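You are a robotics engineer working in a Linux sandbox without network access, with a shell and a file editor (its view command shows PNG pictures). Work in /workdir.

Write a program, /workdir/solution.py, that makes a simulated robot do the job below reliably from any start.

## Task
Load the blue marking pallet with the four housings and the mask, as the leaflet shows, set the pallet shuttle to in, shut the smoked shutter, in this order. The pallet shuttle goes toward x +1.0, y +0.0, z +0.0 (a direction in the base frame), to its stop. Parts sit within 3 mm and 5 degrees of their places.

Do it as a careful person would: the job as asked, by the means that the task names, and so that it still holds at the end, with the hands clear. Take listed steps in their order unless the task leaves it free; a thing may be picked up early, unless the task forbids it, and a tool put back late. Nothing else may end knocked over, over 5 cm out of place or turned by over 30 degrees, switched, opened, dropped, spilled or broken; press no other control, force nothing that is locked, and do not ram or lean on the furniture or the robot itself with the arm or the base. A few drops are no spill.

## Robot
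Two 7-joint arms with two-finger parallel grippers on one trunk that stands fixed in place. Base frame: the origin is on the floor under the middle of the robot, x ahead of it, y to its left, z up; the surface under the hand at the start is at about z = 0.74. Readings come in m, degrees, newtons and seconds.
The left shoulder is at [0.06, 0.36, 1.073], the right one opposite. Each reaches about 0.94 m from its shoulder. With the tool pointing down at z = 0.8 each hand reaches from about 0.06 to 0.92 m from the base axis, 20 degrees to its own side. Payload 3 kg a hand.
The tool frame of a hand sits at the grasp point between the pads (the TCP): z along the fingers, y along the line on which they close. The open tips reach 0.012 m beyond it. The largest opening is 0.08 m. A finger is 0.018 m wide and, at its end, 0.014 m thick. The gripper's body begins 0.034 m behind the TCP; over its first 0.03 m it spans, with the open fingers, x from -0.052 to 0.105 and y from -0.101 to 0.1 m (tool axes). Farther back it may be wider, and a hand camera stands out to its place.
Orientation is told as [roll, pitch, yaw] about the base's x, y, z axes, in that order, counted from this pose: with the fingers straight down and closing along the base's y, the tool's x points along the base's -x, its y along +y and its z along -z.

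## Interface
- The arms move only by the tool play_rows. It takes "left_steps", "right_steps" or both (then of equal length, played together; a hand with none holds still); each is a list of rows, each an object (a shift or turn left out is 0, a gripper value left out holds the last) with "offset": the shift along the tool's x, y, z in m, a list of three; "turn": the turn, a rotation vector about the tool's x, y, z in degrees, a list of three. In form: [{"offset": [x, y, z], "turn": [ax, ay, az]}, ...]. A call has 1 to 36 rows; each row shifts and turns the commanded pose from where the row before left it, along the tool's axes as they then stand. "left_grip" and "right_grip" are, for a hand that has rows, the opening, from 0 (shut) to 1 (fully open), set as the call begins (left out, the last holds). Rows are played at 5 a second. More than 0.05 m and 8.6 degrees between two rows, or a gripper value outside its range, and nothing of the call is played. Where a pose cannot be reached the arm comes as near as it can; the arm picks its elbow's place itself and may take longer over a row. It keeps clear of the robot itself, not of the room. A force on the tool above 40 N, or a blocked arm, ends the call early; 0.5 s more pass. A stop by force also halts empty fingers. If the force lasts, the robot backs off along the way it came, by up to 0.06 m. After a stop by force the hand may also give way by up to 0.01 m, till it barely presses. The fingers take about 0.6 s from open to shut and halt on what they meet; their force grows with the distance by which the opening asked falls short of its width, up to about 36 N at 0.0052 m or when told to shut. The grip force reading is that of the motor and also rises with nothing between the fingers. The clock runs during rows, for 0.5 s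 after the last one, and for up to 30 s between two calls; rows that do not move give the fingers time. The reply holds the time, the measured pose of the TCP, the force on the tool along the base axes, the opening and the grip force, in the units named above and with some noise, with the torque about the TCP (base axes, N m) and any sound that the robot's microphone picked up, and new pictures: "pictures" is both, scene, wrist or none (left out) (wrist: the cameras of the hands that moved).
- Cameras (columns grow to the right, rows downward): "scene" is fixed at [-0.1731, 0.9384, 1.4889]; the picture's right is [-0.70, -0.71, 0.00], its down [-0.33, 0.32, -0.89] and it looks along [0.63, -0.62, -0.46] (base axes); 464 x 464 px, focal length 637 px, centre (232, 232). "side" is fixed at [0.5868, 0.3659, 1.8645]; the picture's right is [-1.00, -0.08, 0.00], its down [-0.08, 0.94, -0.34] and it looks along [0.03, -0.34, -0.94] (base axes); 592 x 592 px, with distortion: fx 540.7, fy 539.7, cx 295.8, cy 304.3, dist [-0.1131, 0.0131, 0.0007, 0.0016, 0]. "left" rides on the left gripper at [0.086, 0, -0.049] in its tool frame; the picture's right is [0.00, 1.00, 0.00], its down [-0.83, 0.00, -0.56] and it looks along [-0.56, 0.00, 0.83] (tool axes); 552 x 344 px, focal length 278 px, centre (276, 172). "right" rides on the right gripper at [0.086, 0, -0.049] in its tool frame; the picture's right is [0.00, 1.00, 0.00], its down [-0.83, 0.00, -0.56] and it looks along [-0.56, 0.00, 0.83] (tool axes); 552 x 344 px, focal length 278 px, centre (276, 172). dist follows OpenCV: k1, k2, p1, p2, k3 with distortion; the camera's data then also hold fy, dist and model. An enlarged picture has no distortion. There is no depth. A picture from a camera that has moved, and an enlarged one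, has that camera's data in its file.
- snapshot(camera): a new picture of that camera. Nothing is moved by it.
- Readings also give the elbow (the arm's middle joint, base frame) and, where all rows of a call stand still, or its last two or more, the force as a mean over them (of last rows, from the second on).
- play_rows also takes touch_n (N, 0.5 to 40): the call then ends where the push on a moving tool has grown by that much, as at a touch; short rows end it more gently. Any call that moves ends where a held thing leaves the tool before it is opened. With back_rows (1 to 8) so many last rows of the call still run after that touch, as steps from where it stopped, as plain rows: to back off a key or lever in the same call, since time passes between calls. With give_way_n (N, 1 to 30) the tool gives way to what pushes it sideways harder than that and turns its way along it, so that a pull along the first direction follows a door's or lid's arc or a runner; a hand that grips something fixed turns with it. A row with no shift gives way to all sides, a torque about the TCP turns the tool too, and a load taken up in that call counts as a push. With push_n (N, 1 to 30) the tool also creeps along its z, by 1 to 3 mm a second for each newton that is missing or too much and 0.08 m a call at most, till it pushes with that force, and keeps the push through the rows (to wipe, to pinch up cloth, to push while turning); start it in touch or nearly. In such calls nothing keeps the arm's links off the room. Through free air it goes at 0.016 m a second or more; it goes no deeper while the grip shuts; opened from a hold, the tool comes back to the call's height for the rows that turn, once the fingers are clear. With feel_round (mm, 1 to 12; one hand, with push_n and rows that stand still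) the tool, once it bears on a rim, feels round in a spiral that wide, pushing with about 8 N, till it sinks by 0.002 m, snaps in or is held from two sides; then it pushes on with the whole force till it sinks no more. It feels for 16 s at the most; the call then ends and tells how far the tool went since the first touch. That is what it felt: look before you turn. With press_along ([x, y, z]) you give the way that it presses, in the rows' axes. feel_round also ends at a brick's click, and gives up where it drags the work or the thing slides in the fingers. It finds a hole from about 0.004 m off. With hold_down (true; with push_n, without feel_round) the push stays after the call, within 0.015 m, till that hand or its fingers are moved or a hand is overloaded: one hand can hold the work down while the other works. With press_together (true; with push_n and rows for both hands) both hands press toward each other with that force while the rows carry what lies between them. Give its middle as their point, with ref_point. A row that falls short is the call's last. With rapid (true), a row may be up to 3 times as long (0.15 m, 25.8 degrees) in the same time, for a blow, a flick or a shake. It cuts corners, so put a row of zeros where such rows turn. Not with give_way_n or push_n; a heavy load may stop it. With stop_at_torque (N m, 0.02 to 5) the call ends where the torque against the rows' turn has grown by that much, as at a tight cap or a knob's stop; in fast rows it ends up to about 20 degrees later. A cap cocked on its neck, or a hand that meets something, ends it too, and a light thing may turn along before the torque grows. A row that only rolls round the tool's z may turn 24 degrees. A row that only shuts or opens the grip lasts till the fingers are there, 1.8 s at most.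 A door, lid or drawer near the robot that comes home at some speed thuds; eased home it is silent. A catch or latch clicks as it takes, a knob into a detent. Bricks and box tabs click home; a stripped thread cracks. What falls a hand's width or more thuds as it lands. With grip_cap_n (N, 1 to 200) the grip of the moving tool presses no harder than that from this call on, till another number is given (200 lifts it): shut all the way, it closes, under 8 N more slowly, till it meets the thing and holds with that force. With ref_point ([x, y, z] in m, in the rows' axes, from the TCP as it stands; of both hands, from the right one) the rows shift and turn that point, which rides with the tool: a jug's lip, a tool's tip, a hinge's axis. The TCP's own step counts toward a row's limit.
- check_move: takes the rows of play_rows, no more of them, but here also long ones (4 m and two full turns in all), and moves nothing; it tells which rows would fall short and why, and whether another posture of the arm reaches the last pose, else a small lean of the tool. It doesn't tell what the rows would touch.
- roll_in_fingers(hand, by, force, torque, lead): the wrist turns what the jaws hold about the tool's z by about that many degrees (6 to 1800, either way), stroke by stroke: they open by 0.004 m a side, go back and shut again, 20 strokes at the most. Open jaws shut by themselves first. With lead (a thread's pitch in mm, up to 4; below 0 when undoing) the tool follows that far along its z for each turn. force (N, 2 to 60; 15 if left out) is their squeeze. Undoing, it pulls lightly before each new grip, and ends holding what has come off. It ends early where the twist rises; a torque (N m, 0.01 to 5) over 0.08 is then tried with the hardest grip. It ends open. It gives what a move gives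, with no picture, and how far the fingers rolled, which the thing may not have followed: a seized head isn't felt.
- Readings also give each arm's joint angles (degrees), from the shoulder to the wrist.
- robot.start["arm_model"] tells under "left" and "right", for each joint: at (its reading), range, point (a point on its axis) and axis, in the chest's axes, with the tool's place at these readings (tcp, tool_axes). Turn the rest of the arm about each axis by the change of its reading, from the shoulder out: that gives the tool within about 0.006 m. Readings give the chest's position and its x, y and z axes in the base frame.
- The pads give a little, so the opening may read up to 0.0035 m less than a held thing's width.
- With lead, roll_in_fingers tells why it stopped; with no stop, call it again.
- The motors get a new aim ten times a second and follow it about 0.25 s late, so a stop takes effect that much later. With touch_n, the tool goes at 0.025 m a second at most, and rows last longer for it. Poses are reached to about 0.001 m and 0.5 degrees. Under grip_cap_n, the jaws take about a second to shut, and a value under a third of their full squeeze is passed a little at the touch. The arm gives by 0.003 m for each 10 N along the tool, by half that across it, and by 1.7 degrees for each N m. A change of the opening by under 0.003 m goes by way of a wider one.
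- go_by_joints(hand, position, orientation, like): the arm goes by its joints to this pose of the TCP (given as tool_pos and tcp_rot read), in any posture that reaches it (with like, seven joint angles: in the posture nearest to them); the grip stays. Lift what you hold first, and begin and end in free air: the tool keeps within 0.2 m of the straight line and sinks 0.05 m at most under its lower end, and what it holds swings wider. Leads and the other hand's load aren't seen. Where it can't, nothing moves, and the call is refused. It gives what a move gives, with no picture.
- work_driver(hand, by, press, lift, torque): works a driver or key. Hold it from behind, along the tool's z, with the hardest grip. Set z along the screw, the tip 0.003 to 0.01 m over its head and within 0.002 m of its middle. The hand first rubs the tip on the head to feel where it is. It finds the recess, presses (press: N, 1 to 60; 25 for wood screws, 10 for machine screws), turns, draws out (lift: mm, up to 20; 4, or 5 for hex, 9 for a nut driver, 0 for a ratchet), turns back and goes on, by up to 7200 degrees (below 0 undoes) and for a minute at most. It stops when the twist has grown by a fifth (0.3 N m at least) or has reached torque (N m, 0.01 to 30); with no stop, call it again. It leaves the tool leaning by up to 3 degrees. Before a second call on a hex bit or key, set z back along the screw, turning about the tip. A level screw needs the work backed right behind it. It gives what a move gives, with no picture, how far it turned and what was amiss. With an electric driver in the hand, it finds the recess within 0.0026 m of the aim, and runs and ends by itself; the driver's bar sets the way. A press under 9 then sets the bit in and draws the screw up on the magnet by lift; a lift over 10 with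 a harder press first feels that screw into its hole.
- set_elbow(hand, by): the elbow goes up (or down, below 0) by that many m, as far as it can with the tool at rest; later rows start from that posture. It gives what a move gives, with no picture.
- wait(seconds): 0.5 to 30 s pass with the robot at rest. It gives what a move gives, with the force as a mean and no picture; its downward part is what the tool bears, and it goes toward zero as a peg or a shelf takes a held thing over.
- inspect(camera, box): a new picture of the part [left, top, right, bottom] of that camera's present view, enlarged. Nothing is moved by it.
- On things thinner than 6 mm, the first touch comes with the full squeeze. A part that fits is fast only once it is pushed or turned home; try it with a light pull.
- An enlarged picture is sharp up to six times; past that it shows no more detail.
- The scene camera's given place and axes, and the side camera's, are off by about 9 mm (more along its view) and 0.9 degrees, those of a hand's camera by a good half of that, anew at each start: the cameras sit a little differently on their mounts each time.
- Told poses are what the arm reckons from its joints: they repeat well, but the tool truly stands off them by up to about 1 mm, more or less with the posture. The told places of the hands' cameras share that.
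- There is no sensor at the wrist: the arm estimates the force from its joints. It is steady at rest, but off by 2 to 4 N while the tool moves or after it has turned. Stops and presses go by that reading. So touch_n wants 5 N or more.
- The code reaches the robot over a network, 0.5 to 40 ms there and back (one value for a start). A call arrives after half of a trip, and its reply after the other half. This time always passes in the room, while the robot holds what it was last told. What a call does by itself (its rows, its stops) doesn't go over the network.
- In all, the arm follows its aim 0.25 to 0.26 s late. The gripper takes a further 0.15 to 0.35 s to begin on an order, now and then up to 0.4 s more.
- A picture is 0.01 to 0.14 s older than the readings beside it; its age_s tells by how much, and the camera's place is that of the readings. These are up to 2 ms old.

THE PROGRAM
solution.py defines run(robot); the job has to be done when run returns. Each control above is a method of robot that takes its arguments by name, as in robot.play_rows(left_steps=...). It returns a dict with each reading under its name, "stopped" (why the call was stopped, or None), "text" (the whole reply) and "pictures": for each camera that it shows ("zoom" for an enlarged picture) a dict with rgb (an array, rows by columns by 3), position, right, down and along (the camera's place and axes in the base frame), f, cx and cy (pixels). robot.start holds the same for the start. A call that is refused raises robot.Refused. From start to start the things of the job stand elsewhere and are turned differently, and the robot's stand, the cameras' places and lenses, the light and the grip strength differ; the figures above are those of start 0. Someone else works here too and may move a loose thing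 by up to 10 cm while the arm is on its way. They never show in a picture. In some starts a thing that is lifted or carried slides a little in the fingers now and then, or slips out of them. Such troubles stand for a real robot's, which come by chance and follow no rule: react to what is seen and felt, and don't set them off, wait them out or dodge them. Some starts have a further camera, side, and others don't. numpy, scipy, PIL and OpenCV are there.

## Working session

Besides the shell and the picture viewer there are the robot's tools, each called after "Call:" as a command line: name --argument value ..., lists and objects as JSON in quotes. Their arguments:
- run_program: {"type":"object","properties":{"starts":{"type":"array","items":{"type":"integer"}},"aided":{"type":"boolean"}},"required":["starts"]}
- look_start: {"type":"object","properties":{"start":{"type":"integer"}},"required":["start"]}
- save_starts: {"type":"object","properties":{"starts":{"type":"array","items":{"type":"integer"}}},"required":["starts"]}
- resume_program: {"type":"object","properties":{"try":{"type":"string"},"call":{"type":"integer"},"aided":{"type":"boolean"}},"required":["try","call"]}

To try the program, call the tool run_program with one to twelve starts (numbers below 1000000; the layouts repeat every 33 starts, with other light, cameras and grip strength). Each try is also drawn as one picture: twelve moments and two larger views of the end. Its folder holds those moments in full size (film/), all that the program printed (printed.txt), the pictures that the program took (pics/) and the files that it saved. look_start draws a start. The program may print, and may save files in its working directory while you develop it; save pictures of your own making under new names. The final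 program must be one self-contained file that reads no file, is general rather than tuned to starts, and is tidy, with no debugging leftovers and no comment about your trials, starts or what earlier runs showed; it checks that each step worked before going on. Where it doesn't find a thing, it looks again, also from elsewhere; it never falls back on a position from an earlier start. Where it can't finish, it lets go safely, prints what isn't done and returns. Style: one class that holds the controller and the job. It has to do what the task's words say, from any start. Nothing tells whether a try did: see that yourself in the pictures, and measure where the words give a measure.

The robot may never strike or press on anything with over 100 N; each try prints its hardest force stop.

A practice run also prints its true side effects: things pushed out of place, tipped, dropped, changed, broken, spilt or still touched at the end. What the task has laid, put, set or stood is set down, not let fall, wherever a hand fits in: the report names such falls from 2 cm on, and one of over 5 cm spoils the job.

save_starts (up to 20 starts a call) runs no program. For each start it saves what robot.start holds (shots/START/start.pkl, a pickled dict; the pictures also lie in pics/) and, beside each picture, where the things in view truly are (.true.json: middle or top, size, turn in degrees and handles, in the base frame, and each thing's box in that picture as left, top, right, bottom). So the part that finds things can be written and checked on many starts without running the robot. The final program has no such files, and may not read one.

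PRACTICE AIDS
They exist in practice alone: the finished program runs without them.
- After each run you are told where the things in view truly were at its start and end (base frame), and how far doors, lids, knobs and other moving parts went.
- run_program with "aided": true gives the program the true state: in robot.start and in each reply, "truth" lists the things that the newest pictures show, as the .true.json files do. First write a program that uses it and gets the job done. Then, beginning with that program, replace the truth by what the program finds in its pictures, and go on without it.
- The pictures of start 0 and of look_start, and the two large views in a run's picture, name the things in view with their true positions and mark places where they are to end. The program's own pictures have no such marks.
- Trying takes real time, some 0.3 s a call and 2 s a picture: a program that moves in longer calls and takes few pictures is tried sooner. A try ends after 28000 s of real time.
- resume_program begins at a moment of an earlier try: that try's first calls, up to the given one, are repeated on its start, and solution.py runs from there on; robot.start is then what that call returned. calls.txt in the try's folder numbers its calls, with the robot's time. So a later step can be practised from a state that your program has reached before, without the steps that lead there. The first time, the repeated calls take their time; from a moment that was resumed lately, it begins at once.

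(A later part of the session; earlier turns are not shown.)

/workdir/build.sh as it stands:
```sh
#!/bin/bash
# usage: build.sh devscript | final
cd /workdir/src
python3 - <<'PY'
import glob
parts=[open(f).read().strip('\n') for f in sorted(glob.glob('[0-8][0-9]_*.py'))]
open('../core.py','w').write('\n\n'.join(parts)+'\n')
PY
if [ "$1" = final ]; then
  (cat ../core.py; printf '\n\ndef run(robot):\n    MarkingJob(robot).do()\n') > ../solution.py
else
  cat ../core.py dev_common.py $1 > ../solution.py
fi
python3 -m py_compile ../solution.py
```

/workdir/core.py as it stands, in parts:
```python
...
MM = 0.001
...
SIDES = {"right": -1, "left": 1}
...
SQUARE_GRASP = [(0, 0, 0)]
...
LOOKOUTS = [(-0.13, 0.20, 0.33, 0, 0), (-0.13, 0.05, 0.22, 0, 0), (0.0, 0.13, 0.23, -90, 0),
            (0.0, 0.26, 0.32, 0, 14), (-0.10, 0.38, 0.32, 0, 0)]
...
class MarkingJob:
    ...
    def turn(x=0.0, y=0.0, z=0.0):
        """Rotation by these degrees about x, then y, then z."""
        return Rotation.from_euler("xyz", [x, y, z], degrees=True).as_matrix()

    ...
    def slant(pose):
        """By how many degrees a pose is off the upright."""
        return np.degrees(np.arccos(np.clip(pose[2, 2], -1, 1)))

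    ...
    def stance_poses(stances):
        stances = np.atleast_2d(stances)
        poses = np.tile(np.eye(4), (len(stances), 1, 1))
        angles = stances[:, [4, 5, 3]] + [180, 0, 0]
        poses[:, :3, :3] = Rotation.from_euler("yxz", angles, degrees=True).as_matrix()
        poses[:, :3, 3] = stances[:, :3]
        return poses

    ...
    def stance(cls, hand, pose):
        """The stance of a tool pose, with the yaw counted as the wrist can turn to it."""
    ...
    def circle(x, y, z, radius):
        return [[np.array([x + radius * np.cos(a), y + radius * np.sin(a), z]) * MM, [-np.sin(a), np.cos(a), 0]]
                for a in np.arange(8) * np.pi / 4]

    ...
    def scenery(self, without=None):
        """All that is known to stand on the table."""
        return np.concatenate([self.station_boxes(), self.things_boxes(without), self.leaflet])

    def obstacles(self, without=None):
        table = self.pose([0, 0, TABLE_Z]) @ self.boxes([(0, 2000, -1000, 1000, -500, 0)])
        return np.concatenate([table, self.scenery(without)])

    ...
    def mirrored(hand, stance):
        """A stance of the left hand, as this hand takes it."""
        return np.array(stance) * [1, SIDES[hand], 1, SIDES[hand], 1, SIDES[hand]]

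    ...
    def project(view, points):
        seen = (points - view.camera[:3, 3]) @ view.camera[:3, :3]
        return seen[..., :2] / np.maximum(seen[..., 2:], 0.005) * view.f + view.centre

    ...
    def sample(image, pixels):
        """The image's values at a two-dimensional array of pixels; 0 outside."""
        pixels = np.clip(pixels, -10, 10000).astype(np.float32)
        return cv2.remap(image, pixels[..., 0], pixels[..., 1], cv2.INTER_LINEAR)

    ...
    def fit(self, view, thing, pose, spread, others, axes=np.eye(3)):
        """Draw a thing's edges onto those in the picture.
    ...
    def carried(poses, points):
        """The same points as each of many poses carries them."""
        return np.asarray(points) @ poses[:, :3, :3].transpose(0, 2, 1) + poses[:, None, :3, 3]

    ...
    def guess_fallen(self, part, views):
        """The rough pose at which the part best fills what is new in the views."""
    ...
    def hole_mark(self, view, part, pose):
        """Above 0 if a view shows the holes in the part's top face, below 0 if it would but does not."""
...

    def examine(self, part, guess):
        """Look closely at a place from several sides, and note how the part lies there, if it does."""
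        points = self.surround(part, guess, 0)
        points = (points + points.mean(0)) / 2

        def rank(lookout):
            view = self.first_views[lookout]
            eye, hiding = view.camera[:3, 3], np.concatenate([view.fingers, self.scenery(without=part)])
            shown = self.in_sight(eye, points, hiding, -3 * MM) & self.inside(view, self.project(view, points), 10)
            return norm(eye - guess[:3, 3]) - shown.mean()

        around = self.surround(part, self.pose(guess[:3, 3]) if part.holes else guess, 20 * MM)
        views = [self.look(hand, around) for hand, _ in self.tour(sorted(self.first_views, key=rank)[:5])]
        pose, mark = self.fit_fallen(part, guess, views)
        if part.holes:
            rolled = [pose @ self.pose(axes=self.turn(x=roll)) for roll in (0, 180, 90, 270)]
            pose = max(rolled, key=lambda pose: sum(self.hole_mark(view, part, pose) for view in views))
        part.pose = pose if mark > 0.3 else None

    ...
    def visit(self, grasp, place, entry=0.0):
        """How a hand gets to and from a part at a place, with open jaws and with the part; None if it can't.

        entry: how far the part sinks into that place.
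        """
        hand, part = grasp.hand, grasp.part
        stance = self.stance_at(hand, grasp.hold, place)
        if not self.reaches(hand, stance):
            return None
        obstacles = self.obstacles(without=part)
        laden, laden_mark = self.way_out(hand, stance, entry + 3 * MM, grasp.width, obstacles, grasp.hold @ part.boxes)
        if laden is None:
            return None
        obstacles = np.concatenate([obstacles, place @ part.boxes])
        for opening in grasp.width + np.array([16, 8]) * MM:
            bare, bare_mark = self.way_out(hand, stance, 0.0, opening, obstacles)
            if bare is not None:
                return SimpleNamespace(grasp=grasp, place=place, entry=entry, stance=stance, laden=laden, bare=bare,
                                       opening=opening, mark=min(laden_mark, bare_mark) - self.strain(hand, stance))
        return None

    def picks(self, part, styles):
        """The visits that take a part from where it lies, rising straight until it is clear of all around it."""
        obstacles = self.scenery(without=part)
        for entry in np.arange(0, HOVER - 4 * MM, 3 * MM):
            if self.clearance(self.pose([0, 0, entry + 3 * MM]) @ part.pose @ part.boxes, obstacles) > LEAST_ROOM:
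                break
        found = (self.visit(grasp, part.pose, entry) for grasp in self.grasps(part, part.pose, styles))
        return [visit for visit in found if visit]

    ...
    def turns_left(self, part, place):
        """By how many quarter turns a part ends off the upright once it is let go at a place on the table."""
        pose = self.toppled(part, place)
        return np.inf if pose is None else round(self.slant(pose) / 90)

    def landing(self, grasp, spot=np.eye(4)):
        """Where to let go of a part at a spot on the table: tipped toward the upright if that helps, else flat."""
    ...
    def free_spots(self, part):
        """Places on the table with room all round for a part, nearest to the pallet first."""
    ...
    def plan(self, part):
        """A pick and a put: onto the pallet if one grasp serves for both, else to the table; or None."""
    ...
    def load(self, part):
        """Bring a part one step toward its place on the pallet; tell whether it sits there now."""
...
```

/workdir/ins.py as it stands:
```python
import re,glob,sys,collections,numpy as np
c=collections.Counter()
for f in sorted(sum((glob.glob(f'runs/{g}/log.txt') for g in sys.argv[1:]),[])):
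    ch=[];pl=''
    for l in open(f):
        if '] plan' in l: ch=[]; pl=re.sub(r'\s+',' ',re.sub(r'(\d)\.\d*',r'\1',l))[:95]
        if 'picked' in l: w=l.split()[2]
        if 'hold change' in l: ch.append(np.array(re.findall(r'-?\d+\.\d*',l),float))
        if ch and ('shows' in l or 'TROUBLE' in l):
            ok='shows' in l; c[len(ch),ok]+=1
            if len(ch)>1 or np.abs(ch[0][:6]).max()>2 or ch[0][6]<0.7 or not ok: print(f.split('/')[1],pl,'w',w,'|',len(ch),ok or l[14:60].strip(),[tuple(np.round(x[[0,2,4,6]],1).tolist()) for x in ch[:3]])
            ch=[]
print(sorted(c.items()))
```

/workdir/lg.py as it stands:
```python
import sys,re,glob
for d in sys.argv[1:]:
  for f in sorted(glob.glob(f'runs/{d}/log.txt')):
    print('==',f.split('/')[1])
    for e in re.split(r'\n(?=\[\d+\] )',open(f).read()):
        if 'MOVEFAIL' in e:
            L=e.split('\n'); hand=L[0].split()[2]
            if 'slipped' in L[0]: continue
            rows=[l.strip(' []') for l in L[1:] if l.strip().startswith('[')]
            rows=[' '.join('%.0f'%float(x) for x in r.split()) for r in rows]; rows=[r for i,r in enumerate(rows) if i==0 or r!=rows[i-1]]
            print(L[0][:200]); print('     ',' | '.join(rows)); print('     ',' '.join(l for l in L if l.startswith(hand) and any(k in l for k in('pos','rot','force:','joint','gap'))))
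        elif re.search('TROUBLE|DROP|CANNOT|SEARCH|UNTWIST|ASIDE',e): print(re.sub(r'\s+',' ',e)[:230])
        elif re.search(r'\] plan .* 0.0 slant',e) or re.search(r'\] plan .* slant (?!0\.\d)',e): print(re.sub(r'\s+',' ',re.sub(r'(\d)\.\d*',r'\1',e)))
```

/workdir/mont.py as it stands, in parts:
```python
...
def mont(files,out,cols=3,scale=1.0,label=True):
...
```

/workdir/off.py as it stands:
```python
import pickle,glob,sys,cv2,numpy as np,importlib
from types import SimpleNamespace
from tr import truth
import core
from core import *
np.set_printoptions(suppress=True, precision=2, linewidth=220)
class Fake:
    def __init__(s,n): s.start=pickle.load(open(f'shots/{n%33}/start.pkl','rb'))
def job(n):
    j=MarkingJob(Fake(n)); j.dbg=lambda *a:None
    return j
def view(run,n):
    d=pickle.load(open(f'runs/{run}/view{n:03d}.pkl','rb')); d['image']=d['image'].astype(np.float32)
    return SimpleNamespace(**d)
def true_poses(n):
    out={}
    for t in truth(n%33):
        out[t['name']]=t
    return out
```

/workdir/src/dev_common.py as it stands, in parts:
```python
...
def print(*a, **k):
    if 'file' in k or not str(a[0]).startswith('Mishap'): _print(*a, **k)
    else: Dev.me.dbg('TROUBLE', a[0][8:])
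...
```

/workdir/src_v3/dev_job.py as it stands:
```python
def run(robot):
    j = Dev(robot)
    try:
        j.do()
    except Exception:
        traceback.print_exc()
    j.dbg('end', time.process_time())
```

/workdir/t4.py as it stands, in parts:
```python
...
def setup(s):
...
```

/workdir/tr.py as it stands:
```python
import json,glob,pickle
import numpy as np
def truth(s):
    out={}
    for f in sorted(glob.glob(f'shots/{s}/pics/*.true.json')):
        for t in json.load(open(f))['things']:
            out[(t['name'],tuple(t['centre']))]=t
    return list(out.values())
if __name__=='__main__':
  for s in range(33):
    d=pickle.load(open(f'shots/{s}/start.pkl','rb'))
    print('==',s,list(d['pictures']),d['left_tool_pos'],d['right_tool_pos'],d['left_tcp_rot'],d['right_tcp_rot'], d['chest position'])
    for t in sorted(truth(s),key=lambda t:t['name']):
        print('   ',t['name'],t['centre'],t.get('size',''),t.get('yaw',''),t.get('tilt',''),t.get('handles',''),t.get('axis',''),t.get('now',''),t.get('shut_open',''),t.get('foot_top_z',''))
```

```bash
cd /workdir && python3 - <<'EOF'
def sub(f, a, b, n=1):
    s=open(f).read()
    assert s.count(a)==n, (f,a,s.count(a))
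    open(f,'w').write(s.replace(a,b))
sub('src/55_search.py','''        if part.holes:
            rolled = [pose @ self.pose(axes=self.turn(x=roll)) for roll in (0, 180, 90, 270)]
            pose = max(rolled, key=lambda pose: sum(self.hole_mark(view, part, pose) for view in views))
''','''        if part.holes:
            pose = self.true_roll(part, pose, views)
''')
sub('src/55_search.py','''    def examine(self, part, guess):''','''    def true_roll(self, part, pose, views):
        """The pose of a housing, rolled about its length to suit the views.

        Its cross-section leaves two rolls.  The holes decide between them or, in shade, the way it was put down.
        """
        others = self.scenery(without=part)
        rolls = [pose @ self.pose(axes=self.turn(x=roll)) for roll in (0, 90, 180, 270)]
        supports = [sum(self.fit(view, part, roll, [2 * MM] * 3 + [3] * 3, others)[1] for view in views)
                    for roll in rolls]
        expected = np.zeros(2) if part.pose is None else part.pose[:2, 2]
        return max(rolls[np.argmax(supports) % 2::2],
                   key=lambda roll: sum(self.hole_mark(view, part, roll) for view in views) + roll[:2, 2] @ expected / 4)

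    def examine(self, part, guess):''')
EOF
./build.sh dev_job.py; awk 'length>120 {print NR": "length": "$0}' core.py
cat > r4.py <<'EOF'
from off import *
import pickle,sys
k=int(sys.argv[1]); n=0
for run,name,ns,pose,mark,H,S,S2,E,Z,sl in pickle.load(open(f'v/rollb{k}.pk','rb')):
    j=job(int(run.split('start')[1])); V=[view(run,n) for n in ns]; j.station=V[0].station
    for q in j.parts+[j.pallet]: q.pose=V[0].poses[q.name]
    part=[q for q in j.parts if q.name==name][0]
    p=j.true_roll(part,pose,V); r=int(round(np.degrees(np.arctan2((pose[:3,:3].T@p[:3,:3])[2,1],(pose[:3,:3].T@p[:3,:3])[1,1]))/90))%4
    h=H.sum(1); n+=1
    if r!=h.argmax() or (r%2==0)!=((S[0]-S[1]).mean()>0): print(run,name,ns[0],'old %.0f new %.0f'%(sl[h.argmax()],sl[r]),np.roll(h,-r),'plain agrees',(r%2==0)==((S[0]-S[1]).mean()>0),'exp',None if part.pose is None else np.round(p[:2,2]@part.pose[:2,2],2))
print(n)
EOF
export OMP_NUM_THREADS=1; (timeout 570 python3 r4.py 0 & timeout 570 python3 r4.py 1; wait) | sort
cat > d3.py <<'EOF'
from t4 import *
import pickle
D=pickle.load(open('v/rollb0.pk','rb'))+pickle.load(open('v/rollb1.pk','rb'))
for run,name,ns,pose,mark,H,*_ in D:
  if run=='027_start3' and ns[0] in (165,200):
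    j=setup(3); V=[view(run,n) for n in ns]; j.station=V[0].station
    for q in j.parts+[j.pallet]: q.pose=V[0].poses[q.name]
    part=[q for q in j.parts if q.name==name][0]; part.pose=j.true_roll(part,pose,V)
    print(ns,(part.pose[:3,3]-j.station[:3,3])*1000,part.pose[:3,0],j.slant(part.pose),[(q.name,q.pose is not None and np.round((q.pose[:3,3]-j.station[:3,3])*1000)) for q in j.parts[4:]])
    P=j.picks(part,SQUARE_GRASP); print([(p.grasp.hand[0],np.round(p.stance[3:5]).tolist(),round(p.grasp.width*1000),j.turns_left(part,j.landing(p.grasp)),round(p.mark)) for p in P])
    t=j.plan(part); print(t and (t[0].stance,t[1].stance))
    print(len(list(j.free_spots(part))))
EOF
python3 d3.py
```

```text
983: 121:                    key=lambda roll: sum(self.hole_mark(view, part, roll) for view in views) + roll[:2, 2] @ expected / 4)
016_start0 silver housing 61 old 179 new 91 [-0.01  0.   -0.12 -0.99] plain agrees True exp None
016_start14 gold housing 75 old 179 new 90 [-0.03 -0.94 -0.06  0.  ] plain agrees True exp -0.0
021_start0 black housing 1 old 89 new 91 [-0.19  0.    0.08 -0.88] plain agrees True exp 1.0
022_start0 black housing 1 old 90 new 90 [-0.18  0.    0.1  -0.92] plain agrees True exp 1.0
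027_start18 silver housing 52 old 90 new 90 [-0.01 -0.84  0.    0.  ] plain agrees True exp 0.82
027_start23 black housing 111 old 179 new 90 [-0.01  0.   -0.21 -0.99] plain agrees True exp 0.82
027_start23 black housing 123 old 179 new 91 [-0.   -0.97 -0.18  0.  ] plain agrees True exp 0.82
027_start23 black housing 135 old 179 new 91 [-0.01 -0.99 -0.21  0.  ] plain agrees True exp 0.82
027_start23 black housing 87 old 180 new 90 [-0.   -0.94 -0.18  0.  ] plain agrees True exp 0.82
027_start23 black housing 99 old 180 new 90 [-0.    0.   -0.19 -0.94] plain agrees True exp 0.82
027_start3 gold housing 159 old 179 new 89 [ 0.    0.   -0.38 -0.96] plain agrees True exp 0.91
027_start3 gold housing 176 old 178 new 88 [-0.07 -0.9  -0.07  0.  ] plain agrees True exp 0.91
027_start3 gold housing 210 old 180 new 90 [-0.03  0.   -0.03 -0.88] plain agrees True exp 1.0
027_start3 silver housing 58 old 106 new 163 [ 0.    0.06 -0.88 -0.15] plain agrees True exp None
027_start32 black housing 84 old 179 new 91 [-0.01 -0.93 -0.02  0.  ] plain agrees True exp 0.0
027_start32 black housing 96 old 178 new 88 [-0.06  0.   -0.06 -0.86] plain agrees True exp 0.82
027_start32 gold housing 126 old 173 new 86 [-0.04 -0.95 -0.21  0.  ] plain agrees True exp 1.0
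78
79
[165, 166, 167, 168, 169] [  6.09 197.79 -28.66] [-0.72  0.7   0.03] 178.05977570462932 [('mask', array([ 64., 364., -40.]))]
[('r', [136.0, -2.0], 24, 2, 7), ('r', [136.0, -12.0], 24, 2, 5), ('r', [136.0, 8.0], 24, 2, 6), ('r', [136.0, 18.0], 24, 2, 5), ('r', [136.0, 30.0], 24, 2, 4), ('r', [136.0, 43.0], 24, 2, 2), ('r', [-44.0, 2.0], 24, 2, 7), ('r', [-44.0, -8.0], 24, 2, 6), ('r', [-44.0, 12.0], 24, 2, 5), ('r', [-44.0, -18.0], 24, 2, 5), ('l', [-44.0, 2.0], 24, 2, 15), ('l', [-44.0, -8.0], 24, 2, 14), ('l', [-44.0, 12.0], 24, 2, 13), ('l', [-44.0, -18.0], 24, 2, 13), ('r', [46.0, 1.0], 40, 2, 7), ('r', [46.0, -9.0], 40, 1, 6), ('r', [46.0, 11.0], 40, 2, 6), ('r', [46.0, -19.0], 40, 1, 4), ('r', [46.0, 21.0], 40, 2, 5), ('r', [46.0, 33.0], 40, 2, -3), ('l', [46.0, 1.0], 40, 2, 15), ('l', [46.0, -9.0], 40, 1, 14), ('l', [46.0, 11.0], 40, 2, 13), ('l', [46.0, -19.0], 40, 1, 12), ('l', [46.0, 21.0], 40, 2, 12), ('l', [46.0, 33.0], 40, 2, 11), ('l', [46.0, 46.0], 40, 1, 9), ('r', [226.0, -1.0], 40, 2, 7), ('r', [226.0, -11.0], 40, 1, 6), ('r', [226.0, 9.0], 40, 2, 6), ('r', [226.0, -21.0], 40, 1, 5), ('r', [226.0, 19.0], 40, 2, 5), ('r', [226.0, 31.0], 40, 2, -2), ('l', [-134.0, -1.0], 40, 2, 15), ('l', [-134.0, -11.0], 40, 1, 13), ('l', [-134.0, 9.0], 40, 2, 14), ('l', [-134.0, -21.0], 40, 1, 12), ('l', [-134.0, 19.0], 40, 2, 12), ('l', [-134.0, 31.0], 40, 2, 6)]
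(array([ 0.44,  0.19,  0.77, 45.77, 46.09,  1.61]), array([  0.44,   0.19,   0.77, -90.  , -20.  ,   0.  ]))
101
[200, 201, 202, 203, 204] [  5.85 202.9  -29.32] [-1.    0.08 -0.02] 89.06616371916043 [('mask', array([ 61., 365., -40.]))]
[]
None
101
```

```bash
cd /workdir && python3 - <<'EOF'
def sub(f, a, b, n=1):
    s=open(f).read()
    assert s.count(a)==n, (f,a,s.count(a))
    open(f,'w').write(s.replace(a,b))
sub('src/60_plan.py','''        obstacles = self.scenery(without=part)
        for entry''','''        obstacles = self.obstacles(without=part)
        for entry''')
sub('src/55_search.py','''        expected = np.zeros(2) if part.pose is None else part.pose[:2, 2]
        return max(rolls[np.argmax(supports) % 2::2],
                   key=lambda roll: sum(self.hole_mark(view, part, roll) for view in views) + roll[:2, 2] @ expected / 4)
''','''        hint = np.zeros(2) if part.pose is None else part.pose[:2, 2] / 4
        return max(rolls[np.argmax(supports) % 2::2],
                   key=lambda roll: sum(self.hole_mark(view, part, roll) for view in views) + roll[:2, 2] @ hint)
''')
EOF
./build.sh dev_fumble.py; awk 'length>120 {print NR": "length": "$0}' core.py; OMP_NUM_THREADS=1 python3 d3.py | cut -c1-200
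```

```text
[165, 166, 167, 168, 169] [  6.09 197.79 -28.66] [-0.72  0.7   0.03] 178.05977570462932 [('mask', array([ 64., 364., -40.]))]
[('r', [136.0, -2.0], 24, 2, 7), ('r', [136.0, -12.0], 24, 2, 5), ('r', [136.0, 8.0], 24, 2, 6), ('r', [136.0, 18.0], 24, 2, 5), ('r', [136.0, 30.0], 24, 2, 4), ('r', [136.0, 43.0], 24, 2, 2), ('r', [
(array([ 0.44,  0.19,  0.77, 45.77, 46.09,  1.61]), array([  0.44,   0.19,   0.77, -90.  , -20.  ,   0.  ]))
101
[200, 201, 202, 203, 204] [  5.85 202.9  -29.32] [-1.    0.08 -0.02] 89.06616371916043 [('mask', array([ 61., 365., -40.]))]
[('l', [-95.0, -1.0], 40, 1, 18), ('l', [-95.0, -11.0], 40, 1, 17), ('l', [-95.0, 9.0], 40, 1, 17), ('l', [-95.0, -21.0], 40, 1, 15), ('l', [-95.0, 19.0], 40, 1, 16), ('l', [-95.0, 31.0], 40, 0, 14), 
(array([  0.44,   0.19,   0.77, -94.8 ,  31.07,   1.03]), array([  0.29,   0.08,   0.77, -90.  , -20.  ,   0.  ]))
101
```

Call:
run_program --starts '[23,3,32,16,5,8,25,31]'

```text
start 23: the program ran to its end; ended at 869 s after 536 calls; force stops 0; side effects: none; picture: runs/028_start23/film.png
truly, at the start (base frame, m): sensor housing middle [0.823, 0.396, 0.751], turned -123.0 degrees; sensor housing middle [0.827, -0.165, 0.751], turned -29.0 degrees; sensor housing middle [0.774, 0.248, 0.751], turned -142.0 degrees; sensor housing middle [0.743, -0.158, 0.751], turned -156.0 degrees; marking mask middle [0.686, 0.26, 0.751], turned 87.0 degrees; pallet shuttle middle [0.773, 0.04, 0.763], slid to 0.0 (shut 0.0, open 0.195); smoked shutter middle [0.918, 0.04, 0.894], slid to 0.0846 (shut 0.0, open 0.085); marking pallet middle [0.785, 0.04, 0.785], turned -90.0 degrees
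truly, at the end (base frame, m): sensor housing middle [0.981, 0.088, 0.782], turned 90.0 degrees; sensor housing middle [0.981, 0.057, 0.782], turned 90.0 degrees; sensor housing middle [0.98, 0.023, 0.782], turned 90.0 degrees; sensor housing middle [0.981, -0.008, 0.782], turned -90.0 degrees; marking mask middle [0.981, 0.04, 0.804], turned 90.0 degrees; pallet shuttle middle [0.968, 0.04, 0.763], slid to 0.195 (shut 0.0, open 0.195); smoked shutter middle [0.918, 0.04, 0.81], slid to -0.0 (shut 0.0, open 0.085)
truly, parts that move: pallet shuttle slides from 0 (shut) to 195 (open) mm: 0 at the start, 0 to 195 on the way, 195 at the end; smoked shutter slides from 0 (shut) to 85 (open) mm: 84.6 at the start, -0 to 84.6 on the way, -0 at the end
Done: the pallet is loaded, the shuttle is in and the shutter is shut.

start 3: the program ran to its end; ended at 727 s after 445 calls; force stops 0; side effects: none; picture: runs/028_start3/film.png
truly, at the start (base frame, m): sensor housing middle [0.312, 0.155, 0.751], turned 102.0 degrees; sensor housing middle [0.496, -0.203, 0.751], turned 46.0 degrees; sensor housing middle [0.714, 0.199, 0.751], turned 162.0 degrees; sensor housing middle [0.433, -0.23, 0.751], turned 106.0 degrees; marking mask middle [0.496, 0.353, 0.751], turned 130.0 degrees; pallet shuttle middle [0.423, -0.01, 0.763], slid to 0.0 (shut 0.0, open 0.195); smoked shutter middle [0.568, -0.01, 0.894], slid to 0.0846 (shut 0.0, open 0.085); leaflet middle [0.715, -0.375, 0.873], turned -94.0 degrees; marking pallet middle [0.435, -0.01, 0.785], turned -90.0 degrees
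truly, at the end (base frame, m): sensor housing middle [0.63, 0.038, 0.782], turned 90.0 degrees; sensor housing middle [0.63, 0.008, 0.782], turned 90.0 degrees; sensor housing middle [0.63, -0.026, 0.782], turned 90.0 degrees; sensor housing middle [0.63, -0.057, 0.782], turned -90.0 degrees; marking mask middle [0.63, -0.009, 0.804], turned 90.0 degrees; pallet shuttle middle [0.618, -0.01, 0.763], slid to 0.195 (shut 0.0, open 0.195); smoked shutter middle [0.568, -0.01, 0.81], slid to -0.0 (shut 0.0, open 0.085)
truly, parts that move: pallet shuttle slides from 0 (shut) to 195 (open) mm: 0 at the start, 0 to 195 on the way, 195 at the end; smoked shutter slides from 0 (shut) to 85 (open) mm: 84.6 at the start, -0 to 84.6 on the way, -0 at the end
Done: the pallet is loaded, the shuttle is in and the shutter is shut.

start 32: the program ran to its end; ended at 772 s after 470 calls; force stops 0; side effects: none; picture: runs/028_start32/film.png
truly, at the start (base frame, m): sensor housing middle [0.655, 0.214, 0.751], turned -45.0 degrees; sensor housing middle [0.774, -0.318, 0.751], turned -66.0 degrees; sensor housing middle [0.648, 0.328, 0.751], turned 21.0 degrees; sensor housing middle [0.757, -0.202, 0.751], turned -65.0 degrees; marking mask middle [0.796, 0.291, 0.751], turned 84.0 degrees; pallet shuttle middle [0.673, 0.04, 0.763], slid to 0.0 (shut 0.0, open 0.195); smoked shutter middle [0.818, 0.04, 0.894], slid to 0.0846 (shut 0.0, open 0.085); marking pallet middle [0.685, 0.04, 0.785], turned -90.0 degrees
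truly, at the end (base frame, m): sensor housing middle [0.881, 0.089, 0.782], turned -90.0 degrees; sensor housing middle [0.88, 0.058, 0.782], turned -90.0 degrees; sensor housing middle [0.88, 0.024, 0.782], turned 90.0 degrees; sensor housing middle [0.88, -0.007, 0.782], turned 90.0 degrees; marking mask middle [0.881, 0.04, 0.804], turned 90.0 degrees; pallet shuttle middle [0.868, 0.04, 0.763], slid to 0.195 (shut 0.0, open 0.195); smoked shutter middle [0.818, 0.04, 0.81], slid to -0.0 (shut 0.0, open 0.085)
truly, parts that move: pallet shuttle slides from 0 (shut) to 195 (open) mm: 0 at the start, 0 to 195 on the way, 195 at the end; smoked shutter slides from 0 (shut) to 85 (open) mm: 84.6 at the start, -0 to 84.9 on the way, -0 at the end
Done: the pallet is loaded, the shuttle is in and the shutter is shut.

start 16: the program ran to its end; ended at 711 s after 450 calls; force stops 0; side effects: none; picture: runs/028_start16/film.png
truly, at the start (base frame, m): sensor housing middle [0.544, 0.174, 0.751], turned -162.0 degrees; sensor housing middle [0.385, -0.21, 0.751], turned 101.0 degrees; sensor housing middle [0.352, 0.185, 0.751], turned 107.0 degrees; sensor housing middle [0.428, -0.303, 0.751], turned -1.0 degrees; marking mask middle [0.666, 0.266, 0.751], turned 21.0 degrees; pallet shuttle middle [0.423, -0.01, 0.763], slid to 0.0 (shut 0.0, open 0.195); smoked shutter middle [0.568, -0.01, 0.894], slid to 0.0846 (shut 0.0, open 0.085); leaflet middle [0.687, -0.369, 0.873], turned -86.0 degrees; marking pallet middle [0.435, -0.01, 0.785], turned -90.0 degrees
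truly, at the end (base frame, m): sensor housing middle [0.631, 0.039, 0.782], turned 90.0 degrees; sensor housing middle [0.631, 0.008, 0.782], turned 90.0 degrees; sensor housing middle [0.63, -0.026, 0.782], turned 90.0 degrees; sensor housing middle [0.63, -0.057, 0.782], turned -90.0 degrees; marking mask middle [0.63, -0.009, 0.804], turned 90.0 degrees; pallet shuttle middle [0.618, -0.01, 0.763], slid to 0.195 (shut 0.0, open 0.195); smoked shutter middle [0.568, -0.01, 0.81], slid to -0.0 (shut 0.0, open 0.085)
truly, parts that move: pallet shuttle slides from 0 (shut) to 195 (open) mm: 0 at the start, 0 to 195 on the way, 195 at the end; smoked shutter slides from 0 (shut) to 85 (open) mm: 84.6 at the start, -0 to 84.6 on the way, -0 at the end
Done: the pallet is loaded, the shuttle is in and the shutter is shut.

start 5: the program ran to its end; ended at 674 s after 435 calls; force stops 0; side effects: none; picture: runs/028_start5/film.png
truly, at the start (base frame, m): sensor housing middle [0.523, 0.266, 0.751], turned 75.0 degrees; sensor housing middle [0.572, -0.245, 0.751], turned -167.0 degrees; sensor housing middle [0.475, 0.322, 0.751], turned 68.0 degrees; sensor housing middle [0.496, -0.099, 0.751], turned 19.0 degrees; marking mask middle [0.634, 0.319, 0.751], turned -87.0 degrees; pallet shuttle middle [0.523, 0.09, 0.763], slid to 0.0 (shut 0.0, open 0.195); smoked shutter middle [0.668, 0.09, 0.894], slid to 0.0846 (shut 0.0, open 0.085); marking pallet middle [0.535, 0.09, 0.785], turned -90.0 degrees; leaflet middle [0.796, -0.281, 0.873], turned -90.0 degrees
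truly, at the end (base frame, m): sensor housing middle [0.73, 0.139, 0.782], turned 90.0 degrees; sensor housing middle [0.73, 0.108, 0.782], turned -90.0 degrees; sensor housing middle [0.729, 0.074, 0.782], turned -89.0 degrees; sensor housing middle [0.729, 0.043, 0.782], turned 90.0 degrees; marking mask middle [0.73, 0.091, 0.804], turned -90.0 degrees; pallet shuttle middle [0.718, 0.09, 0.763], slid to 0.195 (shut 0.0, open 0.195); smoked shutter middle [0.668, 0.09, 0.81], slid to -0.0 (shut 0.0, open 0.085); reflector box middle [0.507, -0.728, 0.751], turned -85.0 degrees
truly, parts that move: pallet shuttle slides from 0 (shut) to 195 (open) mm: 0 at the start, 0 to 195 on the way, 195 at the end; smoked shutter slides from 0 (shut) to 85 (open) mm: 84.6 at the start, 0 to 84.6 on the way, -0 at the end
Done: the pallet is loaded, the shuttle is in and the shutter is shut.

start 8: the program ran to its end; ended at 761 s after 516 calls; force stops 0; side effects: none; picture: runs/028_start8/film.png
truly, at the start (base frame, m): sensor housing middle [0.58, 0.164, 0.751], turned 152.0 degrees; sensor housing middle [0.718, 0.216, 0.751], turned 97.0 degrees; sensor housing middle [0.599, 0.31, 0.751], turned 27.0 degrees; sensor housing middle [0.608, -0.177, 0.751], turned -154.0 degrees; marking mask middle [0.862, 0.386, 0.751], turned 149.0 degrees; pallet shuttle middle [0.723, 0.04, 0.763], slid to 0.0 (shut 0.0, open 0.195); smoked shutter middle [0.868, 0.04, 0.894], slid to 0.0846 (shut 0.0, open 0.085)
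truly, at the end (base frame, m): sensor housing middle [0.93, 0.088, 0.782], turned 90.0 degrees; sensor housing middle [0.93, 0.057, 0.782], turned 90.0 degrees; sensor housing middle [0.93, 0.023, 0.782], turned 90.0 degrees; sensor housing middle [0.931, -0.008, 0.782], turned -90.0 degrees; marking mask middle [0.931, 0.039, 0.804], turned 90.0 degrees; pallet shuttle middle [0.918, 0.04, 0.763], slid to 0.195 (shut 0.0, open 0.195); smoked shutter middle [0.868, 0.04, 0.81], slid to -0.0 (shut 0.0, open 0.085)
truly, parts that move: pallet shuttle slides from 0 (shut) to 195 (open) mm: 0 at the start, 0 to 195 on the way, 195 at the end; smoked shutter slides from 0 (shut) to 85 (open) mm: 84.6 at the start, -0 to 84.6 on the way, -0 at the end
Done: the pallet is loaded, the shuttle is in and the shutter is shut.

start 25: the program ran to its end; ended at 943 s after 590 calls; force stops 0; side effects: none; picture: runs/028_start25/film.png
truly, at the start (base frame, m): sensor housing middle [0.762, 0.331, 0.751], turned -125.0 degrees; sensor housing middle [0.628, -0.247, 0.751], turned -149.0 degrees; sensor housing middle [0.765, 0.434, 0.751], turned -64.0 degrees; sensor housing middle [0.524, -0.231, 0.751], turned 34.0 degrees; marking mask middle [0.575, 0.348, 0.751], turned 61.0 degrees; pallet shuttle middle [0.673, 0.04, 0.763], slid to 0.0 (shut 0.0, open 0.195); smoked shutter middle [0.818, 0.04, 0.894], slid to 0.0846 (shut 0.0, open 0.085); marking pallet middle [0.685, 0.04, 0.785], turned -90.0 degrees
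truly, at the end (base frame, m): sensor housing middle [0.88, 0.088, 0.782], turned 90.0 degrees; sensor housing middle [0.88, 0.057, 0.782], turned -90.0 degrees; sensor housing middle [0.88, 0.023, 0.782], turned -90.0 degrees; sensor housing middle [0.88, -0.008, 0.782], turned 90.0 degrees; marking mask middle [0.881, 0.04, 0.804], turned -90.0 degrees; pallet shuttle middle [0.868, 0.04, 0.763], slid to 0.195 (shut 0.0, open 0.195); smoked shutter middle [0.818, 0.04, 0.81], slid to -0.0 (shut 0.0, open 0.085)
truly, parts that move: pallet shuttle slides from 0 (shut) to 195 (open) mm: 0 at the start, 0 to 195 on the way, 195 at the end; smoked shutter slides from 0 (shut) to 85 (open) mm: 84.6 at the start, -0 to 84.6 on the way, -0 at the end
Done: the pallet is loaded, the shuttle is in and the shutter is shut.

start 31: the program ran to its end; ended at 825 s after 531 calls; force stops 0; side effects: none; picture: runs/028_start31/film.png
truly, at the start (base frame, m): sensor housing middle [0.543, 0.21, 0.751], turned 61.0 degrees; sensor housing middle [0.524, -0.173, 0.751], turned -104.0 degrees; sensor housing middle [0.466, 0.184, 0.751], turned -104.0 degrees; sensor housing middle [0.516, -0.249, 0.751], turned -1.0 degrees; marking mask middle [0.652, 0.251, 0.751], turned 55.0 degrees; pallet shuttle middle [0.523, -0.01, 0.763], slid to 0.0 (shut 0.0, open 0.195); smoked shutter middle [0.668, -0.01, 0.894], slid to 0.0846 (shut 0.0, open 0.085); marking pallet middle [0.535, -0.01, 0.785], turned -90.0 degrees
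truly, at the end (base frame, m): sensor housing middle [0.731, 0.038, 0.782], turned 90.0 degrees; sensor housing middle [0.73, 0.007, 0.782], turned -90.0 degrees; sensor housing middle [0.73, -0.026, 0.782], turned -90.0 degrees; sensor housing middle [0.73, -0.057, 0.782], turned 90.0 degrees; marking mask middle [0.73, -0.01, 0.804], turned 90.0 degrees; pallet shuttle middle [0.718, -0.01, 0.763], slid to 0.195 (shut 0.0, open 0.195); smoked shutter middle [0.668, -0.01, 0.81], slid to -0.0 (shut 0.0, open 0.085)
truly, parts that move: pallet shuttle slides from 0 (shut) to 195 (open) mm: 0 at the start, 0 to 195 on the way, 195 at the end; smoked shutter slides from 0 (shut) to 85 (open) mm: 84.6 at the start, -0 to 84.9 on the way, -0 at the end
Done: the pallet is loaded, the shuttle is in and the shutter is shut.
```

```bash
cd /workdir; ls runs | tail -9; python3 lg.py '028_*' | grep -E "==|TROUBLE|MOVEFAIL|CANNOT|UNTWIST |drag|loosen" | grep -v "(dropped)" | cut -c1-190; python3 ins.py '027_*' '028_*' | tail -12 | cut -c1-230
```

```text
027_start32
028_start16
028_start23
028_start25
028_start3
028_start31
028_start32
028_start5
028_start8
== 028_start16
[90] TROUBLE the red housing slipped out of the fingers.
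[101] UNTWIST left [163.0, 64.1, -141.5, 152.1, 34.1, 86.8, 0.1]
[638] CANNOT right [[300.48 -9.75 826.84 0. -25. 0. ] [300.48 -9.75 786.84 0. -25. 0. ] [495.25 -9.75 786.84 0. -25. 0. ]]
[638] CANNOT left [[300.48 -9.75 826.84 0. -25. 0. ] [300.48 -9.75 786.84 0. -25. 0. ] [495.25 -9.75 786.84 0. -25. 0. ]]
[668] UNTWIST right [139.1, 38.6, -91.9, 148.6, -61.5, 2.6, 118.9]
== 028_start23
[334] TROUBLE the silver housing is not where it was seen.
== 028_start25
[82] TROUBLE the red housing is not where it was seen.
[812] TROUBLE the mask slipped out of the fingers.
== 028_start3
[258] TROUBLE the black housing slipped out of the fingers.
[585] TROUBLE the mask slipped out of the fingers.
[662] CANNOT right [[300.4 -10.05 826.71 0. -25. 0. ] [300.4 -10.05 786.71 0. -25. 0. ] [495.21 -10.05 786.71 0. -25. 0. ]]
== 028_start31
[280] TROUBLE the gold housing slipped out of the fingers.
[338] TROUBLE the gold housing slipped out of the fingers.
[424] TROUBLE the gold housing slipped out of the fingers.
[785] UNTWIST right [114.4, 41.8, -80.8, 135.8, -64.4, -4.9, 117.0]
== 028_start32
== 028_start5
[122] TROUBLE the silver housing slipped out of the fingers.
[546] TROUBLE the mask slipped out of the fingers.
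== 028_start8
[112] TROUBLE the red housing slipped out of the fingers.
[273] TROUBLE the fingers did not get the silver housing.
[335] TROUBLE the silver housing is not where it was seen.
[467] TROUBLE the black housing slipped out of the fingers.
[599] TROUBLE the mask slipped out of the fingers.
027_start18 [364] plan silver housing left [439 123 762 -90 -0 -0] [584 56 794 -90 -0 0 ] 0 slant 0 0  w 38.9 | 1 True [(-0.9, 3.9, -1.6, 0.8)]
027_start18 [559] plan gold housing right [440 115 764 90 10 0 ] [584 -7 795 89 10 -0 ] 0 slant 0 0  w 38.9 | 2 True [(0.0, 0.0, 0.0, 0.8), (-1.1, 2.1, 0.1, 0.8)]
027_start18 [690] plan mask left [ 649 178 770 -170 19 5] [ 582 39 814 -179 20 0 ] 0 slant 5 0  w 11.6 | 1 True [(-2.0, 2.7, -1.9, 0.8)]
027_start2 [641] plan black housing right [340 -44 764 89 -0 -0] [484 23 794 90 0 0 ] 0 slant 0 0  w 39.2 | 1 True [(-0.6, -0.4, -3.1, 0.9)]
027_start3 [570] plan black housing left [290 65 763 -90 -0 -0 ] [434 -27 794 -90 0 0 ] 0 slant 0 0  w 39.3 | 3 True [(-0.1, 0.2, 0.1, 0.9), (-0.2, 0.1, -0.1, 0.9), (-0.1, 0.1, -0.1, 0.9)]
027_start32 [384] plan silver housing left [ 730 285 764 -135 1 3] [684 57 794 -90 -0 0 ] 0 slant 3 0  w 39.4 | 1 True [(-0.5, -0.1, -0.0, 0.6)]
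028_start16 [265] plan silver housing right [ 389 -208 763 101 -0 0 ] [434 7 794 90 0 -0 ] 0 slant 0 0  w 39.1 | 2 True [(0.4, 0.2, -0.1, 0.7), (-0.0, 0.1, -0.1, 0.6)]
028_start3 [104] plan silver housing right [ 496 -203 763 44 -0 -0 ] [434 6 794 89 -0 0 ] 0 slant 0 0  w 39.3 | 1 True [(0.2, 0.1, -0.2, 0.7)]
028_start5 [170] plan silver housing right [ 554 -136 765 60 0 -0] [534 107 794 90 0 0 ] 0 slant 1 0  w 39.2 | 2 True [(0.2, 0.1, -0.1, 0.7), (-0.8, 0.0, -2.0, 0.8)]
028_start5 [426] plan black housing right [390 7 764 90 0 -0] [535 73 794 91 0 -0 ] 0 slant 0 0  w 39.2 | 3 True [(-0.9, -0.1, -2.9, 0.9), (1.0, 0.4, -0.1, 0.7), (0.1, 0.2, -0.1, 0.6)]
028_start8 [418] plan silver housing left [721 92 816 -99 -0 0] [734 56 794 -89 -0 -0 ] 0 slant 0 0  w 39.4 | 1 True [(-1.4, 3.7, -0.5, 0.8)]
[((1, True), 68), ((2, True), 3), ((3, True), 2)]
```

```bash
cd /workdir && cat mont.py; ls runs/028_start25/film | tail -5; ls runs/028_start25/pics | tail -8
```

```text
import cv2,sys,numpy as np
def mont(files,out,cols=3,scale=1.0,label=True):
    ims=[]
    for f in files:
        im=cv2.imread(f) if isinstance(f,str) else f
        if scale!=1: im=cv2.resize(im,None,fx=scale,fy=scale,interpolation=cv2.INTER_CUBIC if scale>1 else cv2.INTER_AREA)
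        if label and isinstance(f,str): cv2.putText(im,f.split('/')[-1][:-4],(3,14),0,.5,(0,255,255),1)
        ims.append(im)
    H=max(i.shape[0] for i in ims);W=max(i.shape[1] for i in ims)
    rows=(len(ims)+cols-1)//cols
    o=np.zeros((rows*H,cols*W,3),np.uint8)
    for k,i in enumerate(ims): o[k//cols*H:k//cols*H+i.shape[0],k%cols*W:k%cols*W+i.shape[1]]=i
    cv2.imwrite(out,o)
if __name__=='__main__':
    mont(sys.argv[4:],sys.argv[1],int(sys.argv[2]),float(sys.argv[3]))
07_411s.png
08_570s.png
09_668s.png
10_798s.png
11_943s.png
599_zoom.json
599_zoom.png
608_zoom.json
608_zoom.png
626_zoom.json
626_zoom.png
642_zoom.json
642_zoom.png
```

```bash
cd /workdir && awk '/^\[19[0-9]\]/{p=1} /^\[44[0-9]\]/{p=0} p' runs/028_start8/log.txt | grep -E "plan|SEARCH|TROUBLE|DROP|touch|picked|lower|shows|fit .*silver" | sed -E 's/ +/ /g' | cut -c1-170 | grep -v " fit " | head -40; grep -E "^\[(2[67][0-9]|33[0-5])\] +fit" runs/028_start8/log.txt | tail -3 | cut -c1-150;  python3 - <<'EOF'
import glob
from mont import mont
fs=[]
for d in sorted(glob.glob('runs/028_*')):
    P=sorted(glob.glob(d+'/pics/*_zoom.png'),key=lambda f:int(f.split('/')[-1].split('_')[0])); fs.append(P[-2])
mont(fs,'v/a.png',4,0.6)
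EOF
```

```text
[193] picked 39.4
[198] DROP silver housing [-13.22 51.55 67.76]
[198] TROUBLE (dropped).
[251] SEARCH silver housing guess [715.53 153.29 751.01] found [713.59 156.55 760.99] mark 0.3 [67, 68, 69, 70, 71]
[251] SEARCH tilt 106.65
[251] plan silver housing left [714.63 161.69 775.04 -89.96 -26.7 -4.27] [589.65 -47.1 765.19 -90. 45. 0. ] 0.0 slant 106.65 35.0
[273] TROUBLE the fingers did not get the silver housing.
[324] SEARCH silver housing guess [715.69 153.3 751.02] found [718.39 156.62 758.02] mark 0.31 [87, 88, 89, 90, 91]
[324] SEARCH tilt 106.57
[324] plan silver housing left [719.3 161.74 772.08 -89.49 -26.61 -3.85] [589.65 -47.1 765.19 -90. 45. 0. ] 0.0 slant 106.57 35.0
[335] TROUBLE the silver housing is not where it was seen.
[384] SEARCH silver housing guess [715.71 152.91 751. ] found [719.02 156.66 759.46] mark 0.29 [107, 108, 109, 110, 111]
[384] SEARCH tilt None
[418] SEARCH silver housing guess [719.51 92.86 809.89] found [721.95 92.75 803.73] mark 0.53 [114, 115, 116, 117, 118]
[418] SEARCH tilt 0.57
[418] plan silver housing left [721.89 92.86 816.23 -99.29 -0.44 0.35] [734.78 56.66 794.17 -89.75 -0. -0. ] 0.01 slant 0.57 0.0
[438] picked 39.4
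[279]     fit 74 mask [862.41 386.93 740.04] [-0.  -0.  58.9] sup 0.66
[279]     fit 75 black housing [598.8  310.22 751.  ] [ -0.    -0.   116.97] sup 0.91
[335]     fit 92 silver housing [719.86 152.45 757.54] [106.66  -3.89 171.26] sup 0.3
```

View /workdir/v/a.png

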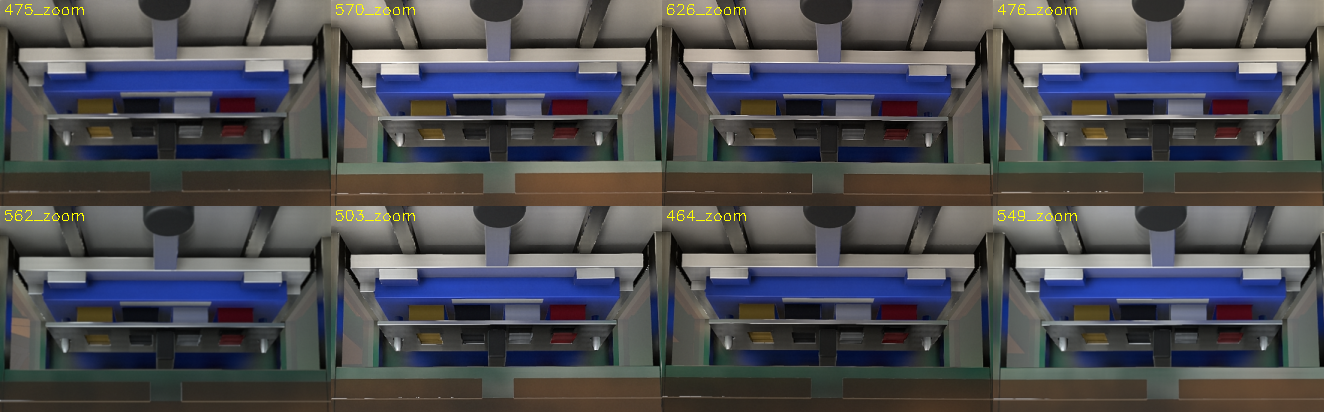

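```bash
cd /workdir && cat > d4.py <<'EOF'
from off import *
import re
def first_views(j,run):
    V=[view(run,n) for n in range(1,32)]; out={}
    for hand,st in itertools.product(SIDES,LOOKOUTS):
        want=j.stance_poses(j.mirrored(hand,[*st,0])+[*j.station[:3,3],0,0,0])[0]
        out[hand,st]=min([v for v in V if v.hand==hand and v.f<300],key=lambda v:norm(v.tool-want))
    return out
def setup_search(run,ns):
    j=job(int(run.split('start')[1])); v0=view(run,ns[0]); j.station=v0.station
    for q in j.parts+[j.pallet]: q.pose=v0.poses[q.name]
    j.first_views=first_views(j,run); views={}
    for n in range(ns[0]-1,20,-1):
        v=view(run,n)
        if v.f<300:
            k=min([k for k in j.first_views if k[0]==v.hand],key=lambda k:norm(j.first_views[k].tool-v.tool))
            views.setdefault(k,v)
        if len(views)==10: break
    return j,views
if __name__=='__main__':
    j,views=setup_search('028_start8',[67]); part=j.parts[1]
    news=[(v,j.news(v,j.first_views[k],part)) for k,v in views.items()]
    grid=list(itertools.product((-0.7,0.7),np.linspace(-0.9,0.9,5),(-0.7,0.7))); fill=j.carried(part.boxes,grid).reshape(-1,3)
    true=j.pose(np.array([721.9,92.8,803.7])*MM,j.turn(z=-9.3))
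    G=[j.guess_fallen(part,views) for _ in range(6)]
    for p in [true]+G:
        m=np.array([j.sample(nw,j.project(v,j.carried(p[None],fill))).mean() for v,nw in news]); print(p[:3,3]*1000,m,np.maximum(m,-.3).sum())
    from mont import mont
    ims=[]
    for v,nw in news[:6]:
        im=v.image[...,::-1].copy(); im[nw>0.3]=(255,0,255); 
        for p,c in ((true,(0,255,0)),(G[0],(0,255,255))): cv2.circle(im,tuple(int(x) for x in j.project(v,p[:3,3])),3,c,-1)
        ims.append(im.astype(np.uint8))
    mont(ims,'v/a.png',3,0.8)
EOF
OMP_NUM_THREADS=1 python3 d4.py; cat runs/02[0-8]_*/log.txt runs/01[6-9]_*/log.txt | grep -oE "SEARCH \w+ .*mark [0-9.]+" | awk '{print ($2=="mask"?"mask":"housing"), int($NF*20)/20}' | sort | uniq -c
```

```text
[721.9  92.8 803.7] [ 0.95  0.75  0.64  0.73  0.73  0.68  0.96  0.87  0.   -1.  ] 6.0170007
[718.67  93.24 805.85] [ 0.99  0.81  0.79  0.81  0.78  0.61  0.98  0.93  0.   -1.  ] 6.404007
[720.49  89.95 809.7 ] [ 0.98  0.71  0.7   0.97  0.73  0.9   0.82  0.89  0.   -1.  ] 6.3930483
[722.79  89.54 807.12] [ 0.99  0.69  0.62  0.9   0.76  1.    0.8   0.93  0.   -1.  ] 6.391216
[721.23  89.61 809.05] [ 0.99  0.69  0.69  0.97  0.72  0.97  0.83  0.88  0.   -1.  ] 6.4475164
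[722.9   91.12 808.24] [ 0.95  0.68  0.73  0.79  0.78  0.94  0.88  0.96  0.   -1.  ] 6.4139457
[722.2   91.98 809.1 ] [ 0.9   0.72  0.71  0.76  0.76  1.    0.85  0.94  0.   -1.  ] 6.342647
      1 housing 0
      1 housing 0.25
      2 housing 0.3
      2 housing 0.35
      7 housing 0.4
     25 housing 0.45
     60 housing 0.5
     39 housing 0.55
     79 housing 0.6
     48 housing 0.65
      5 housing 0.7
      4 mask 0.4
      3 mask 0.45
      8 mask 0.5
     20 mask 0.55
     14 mask 0.6
      5 mask 0.65
```

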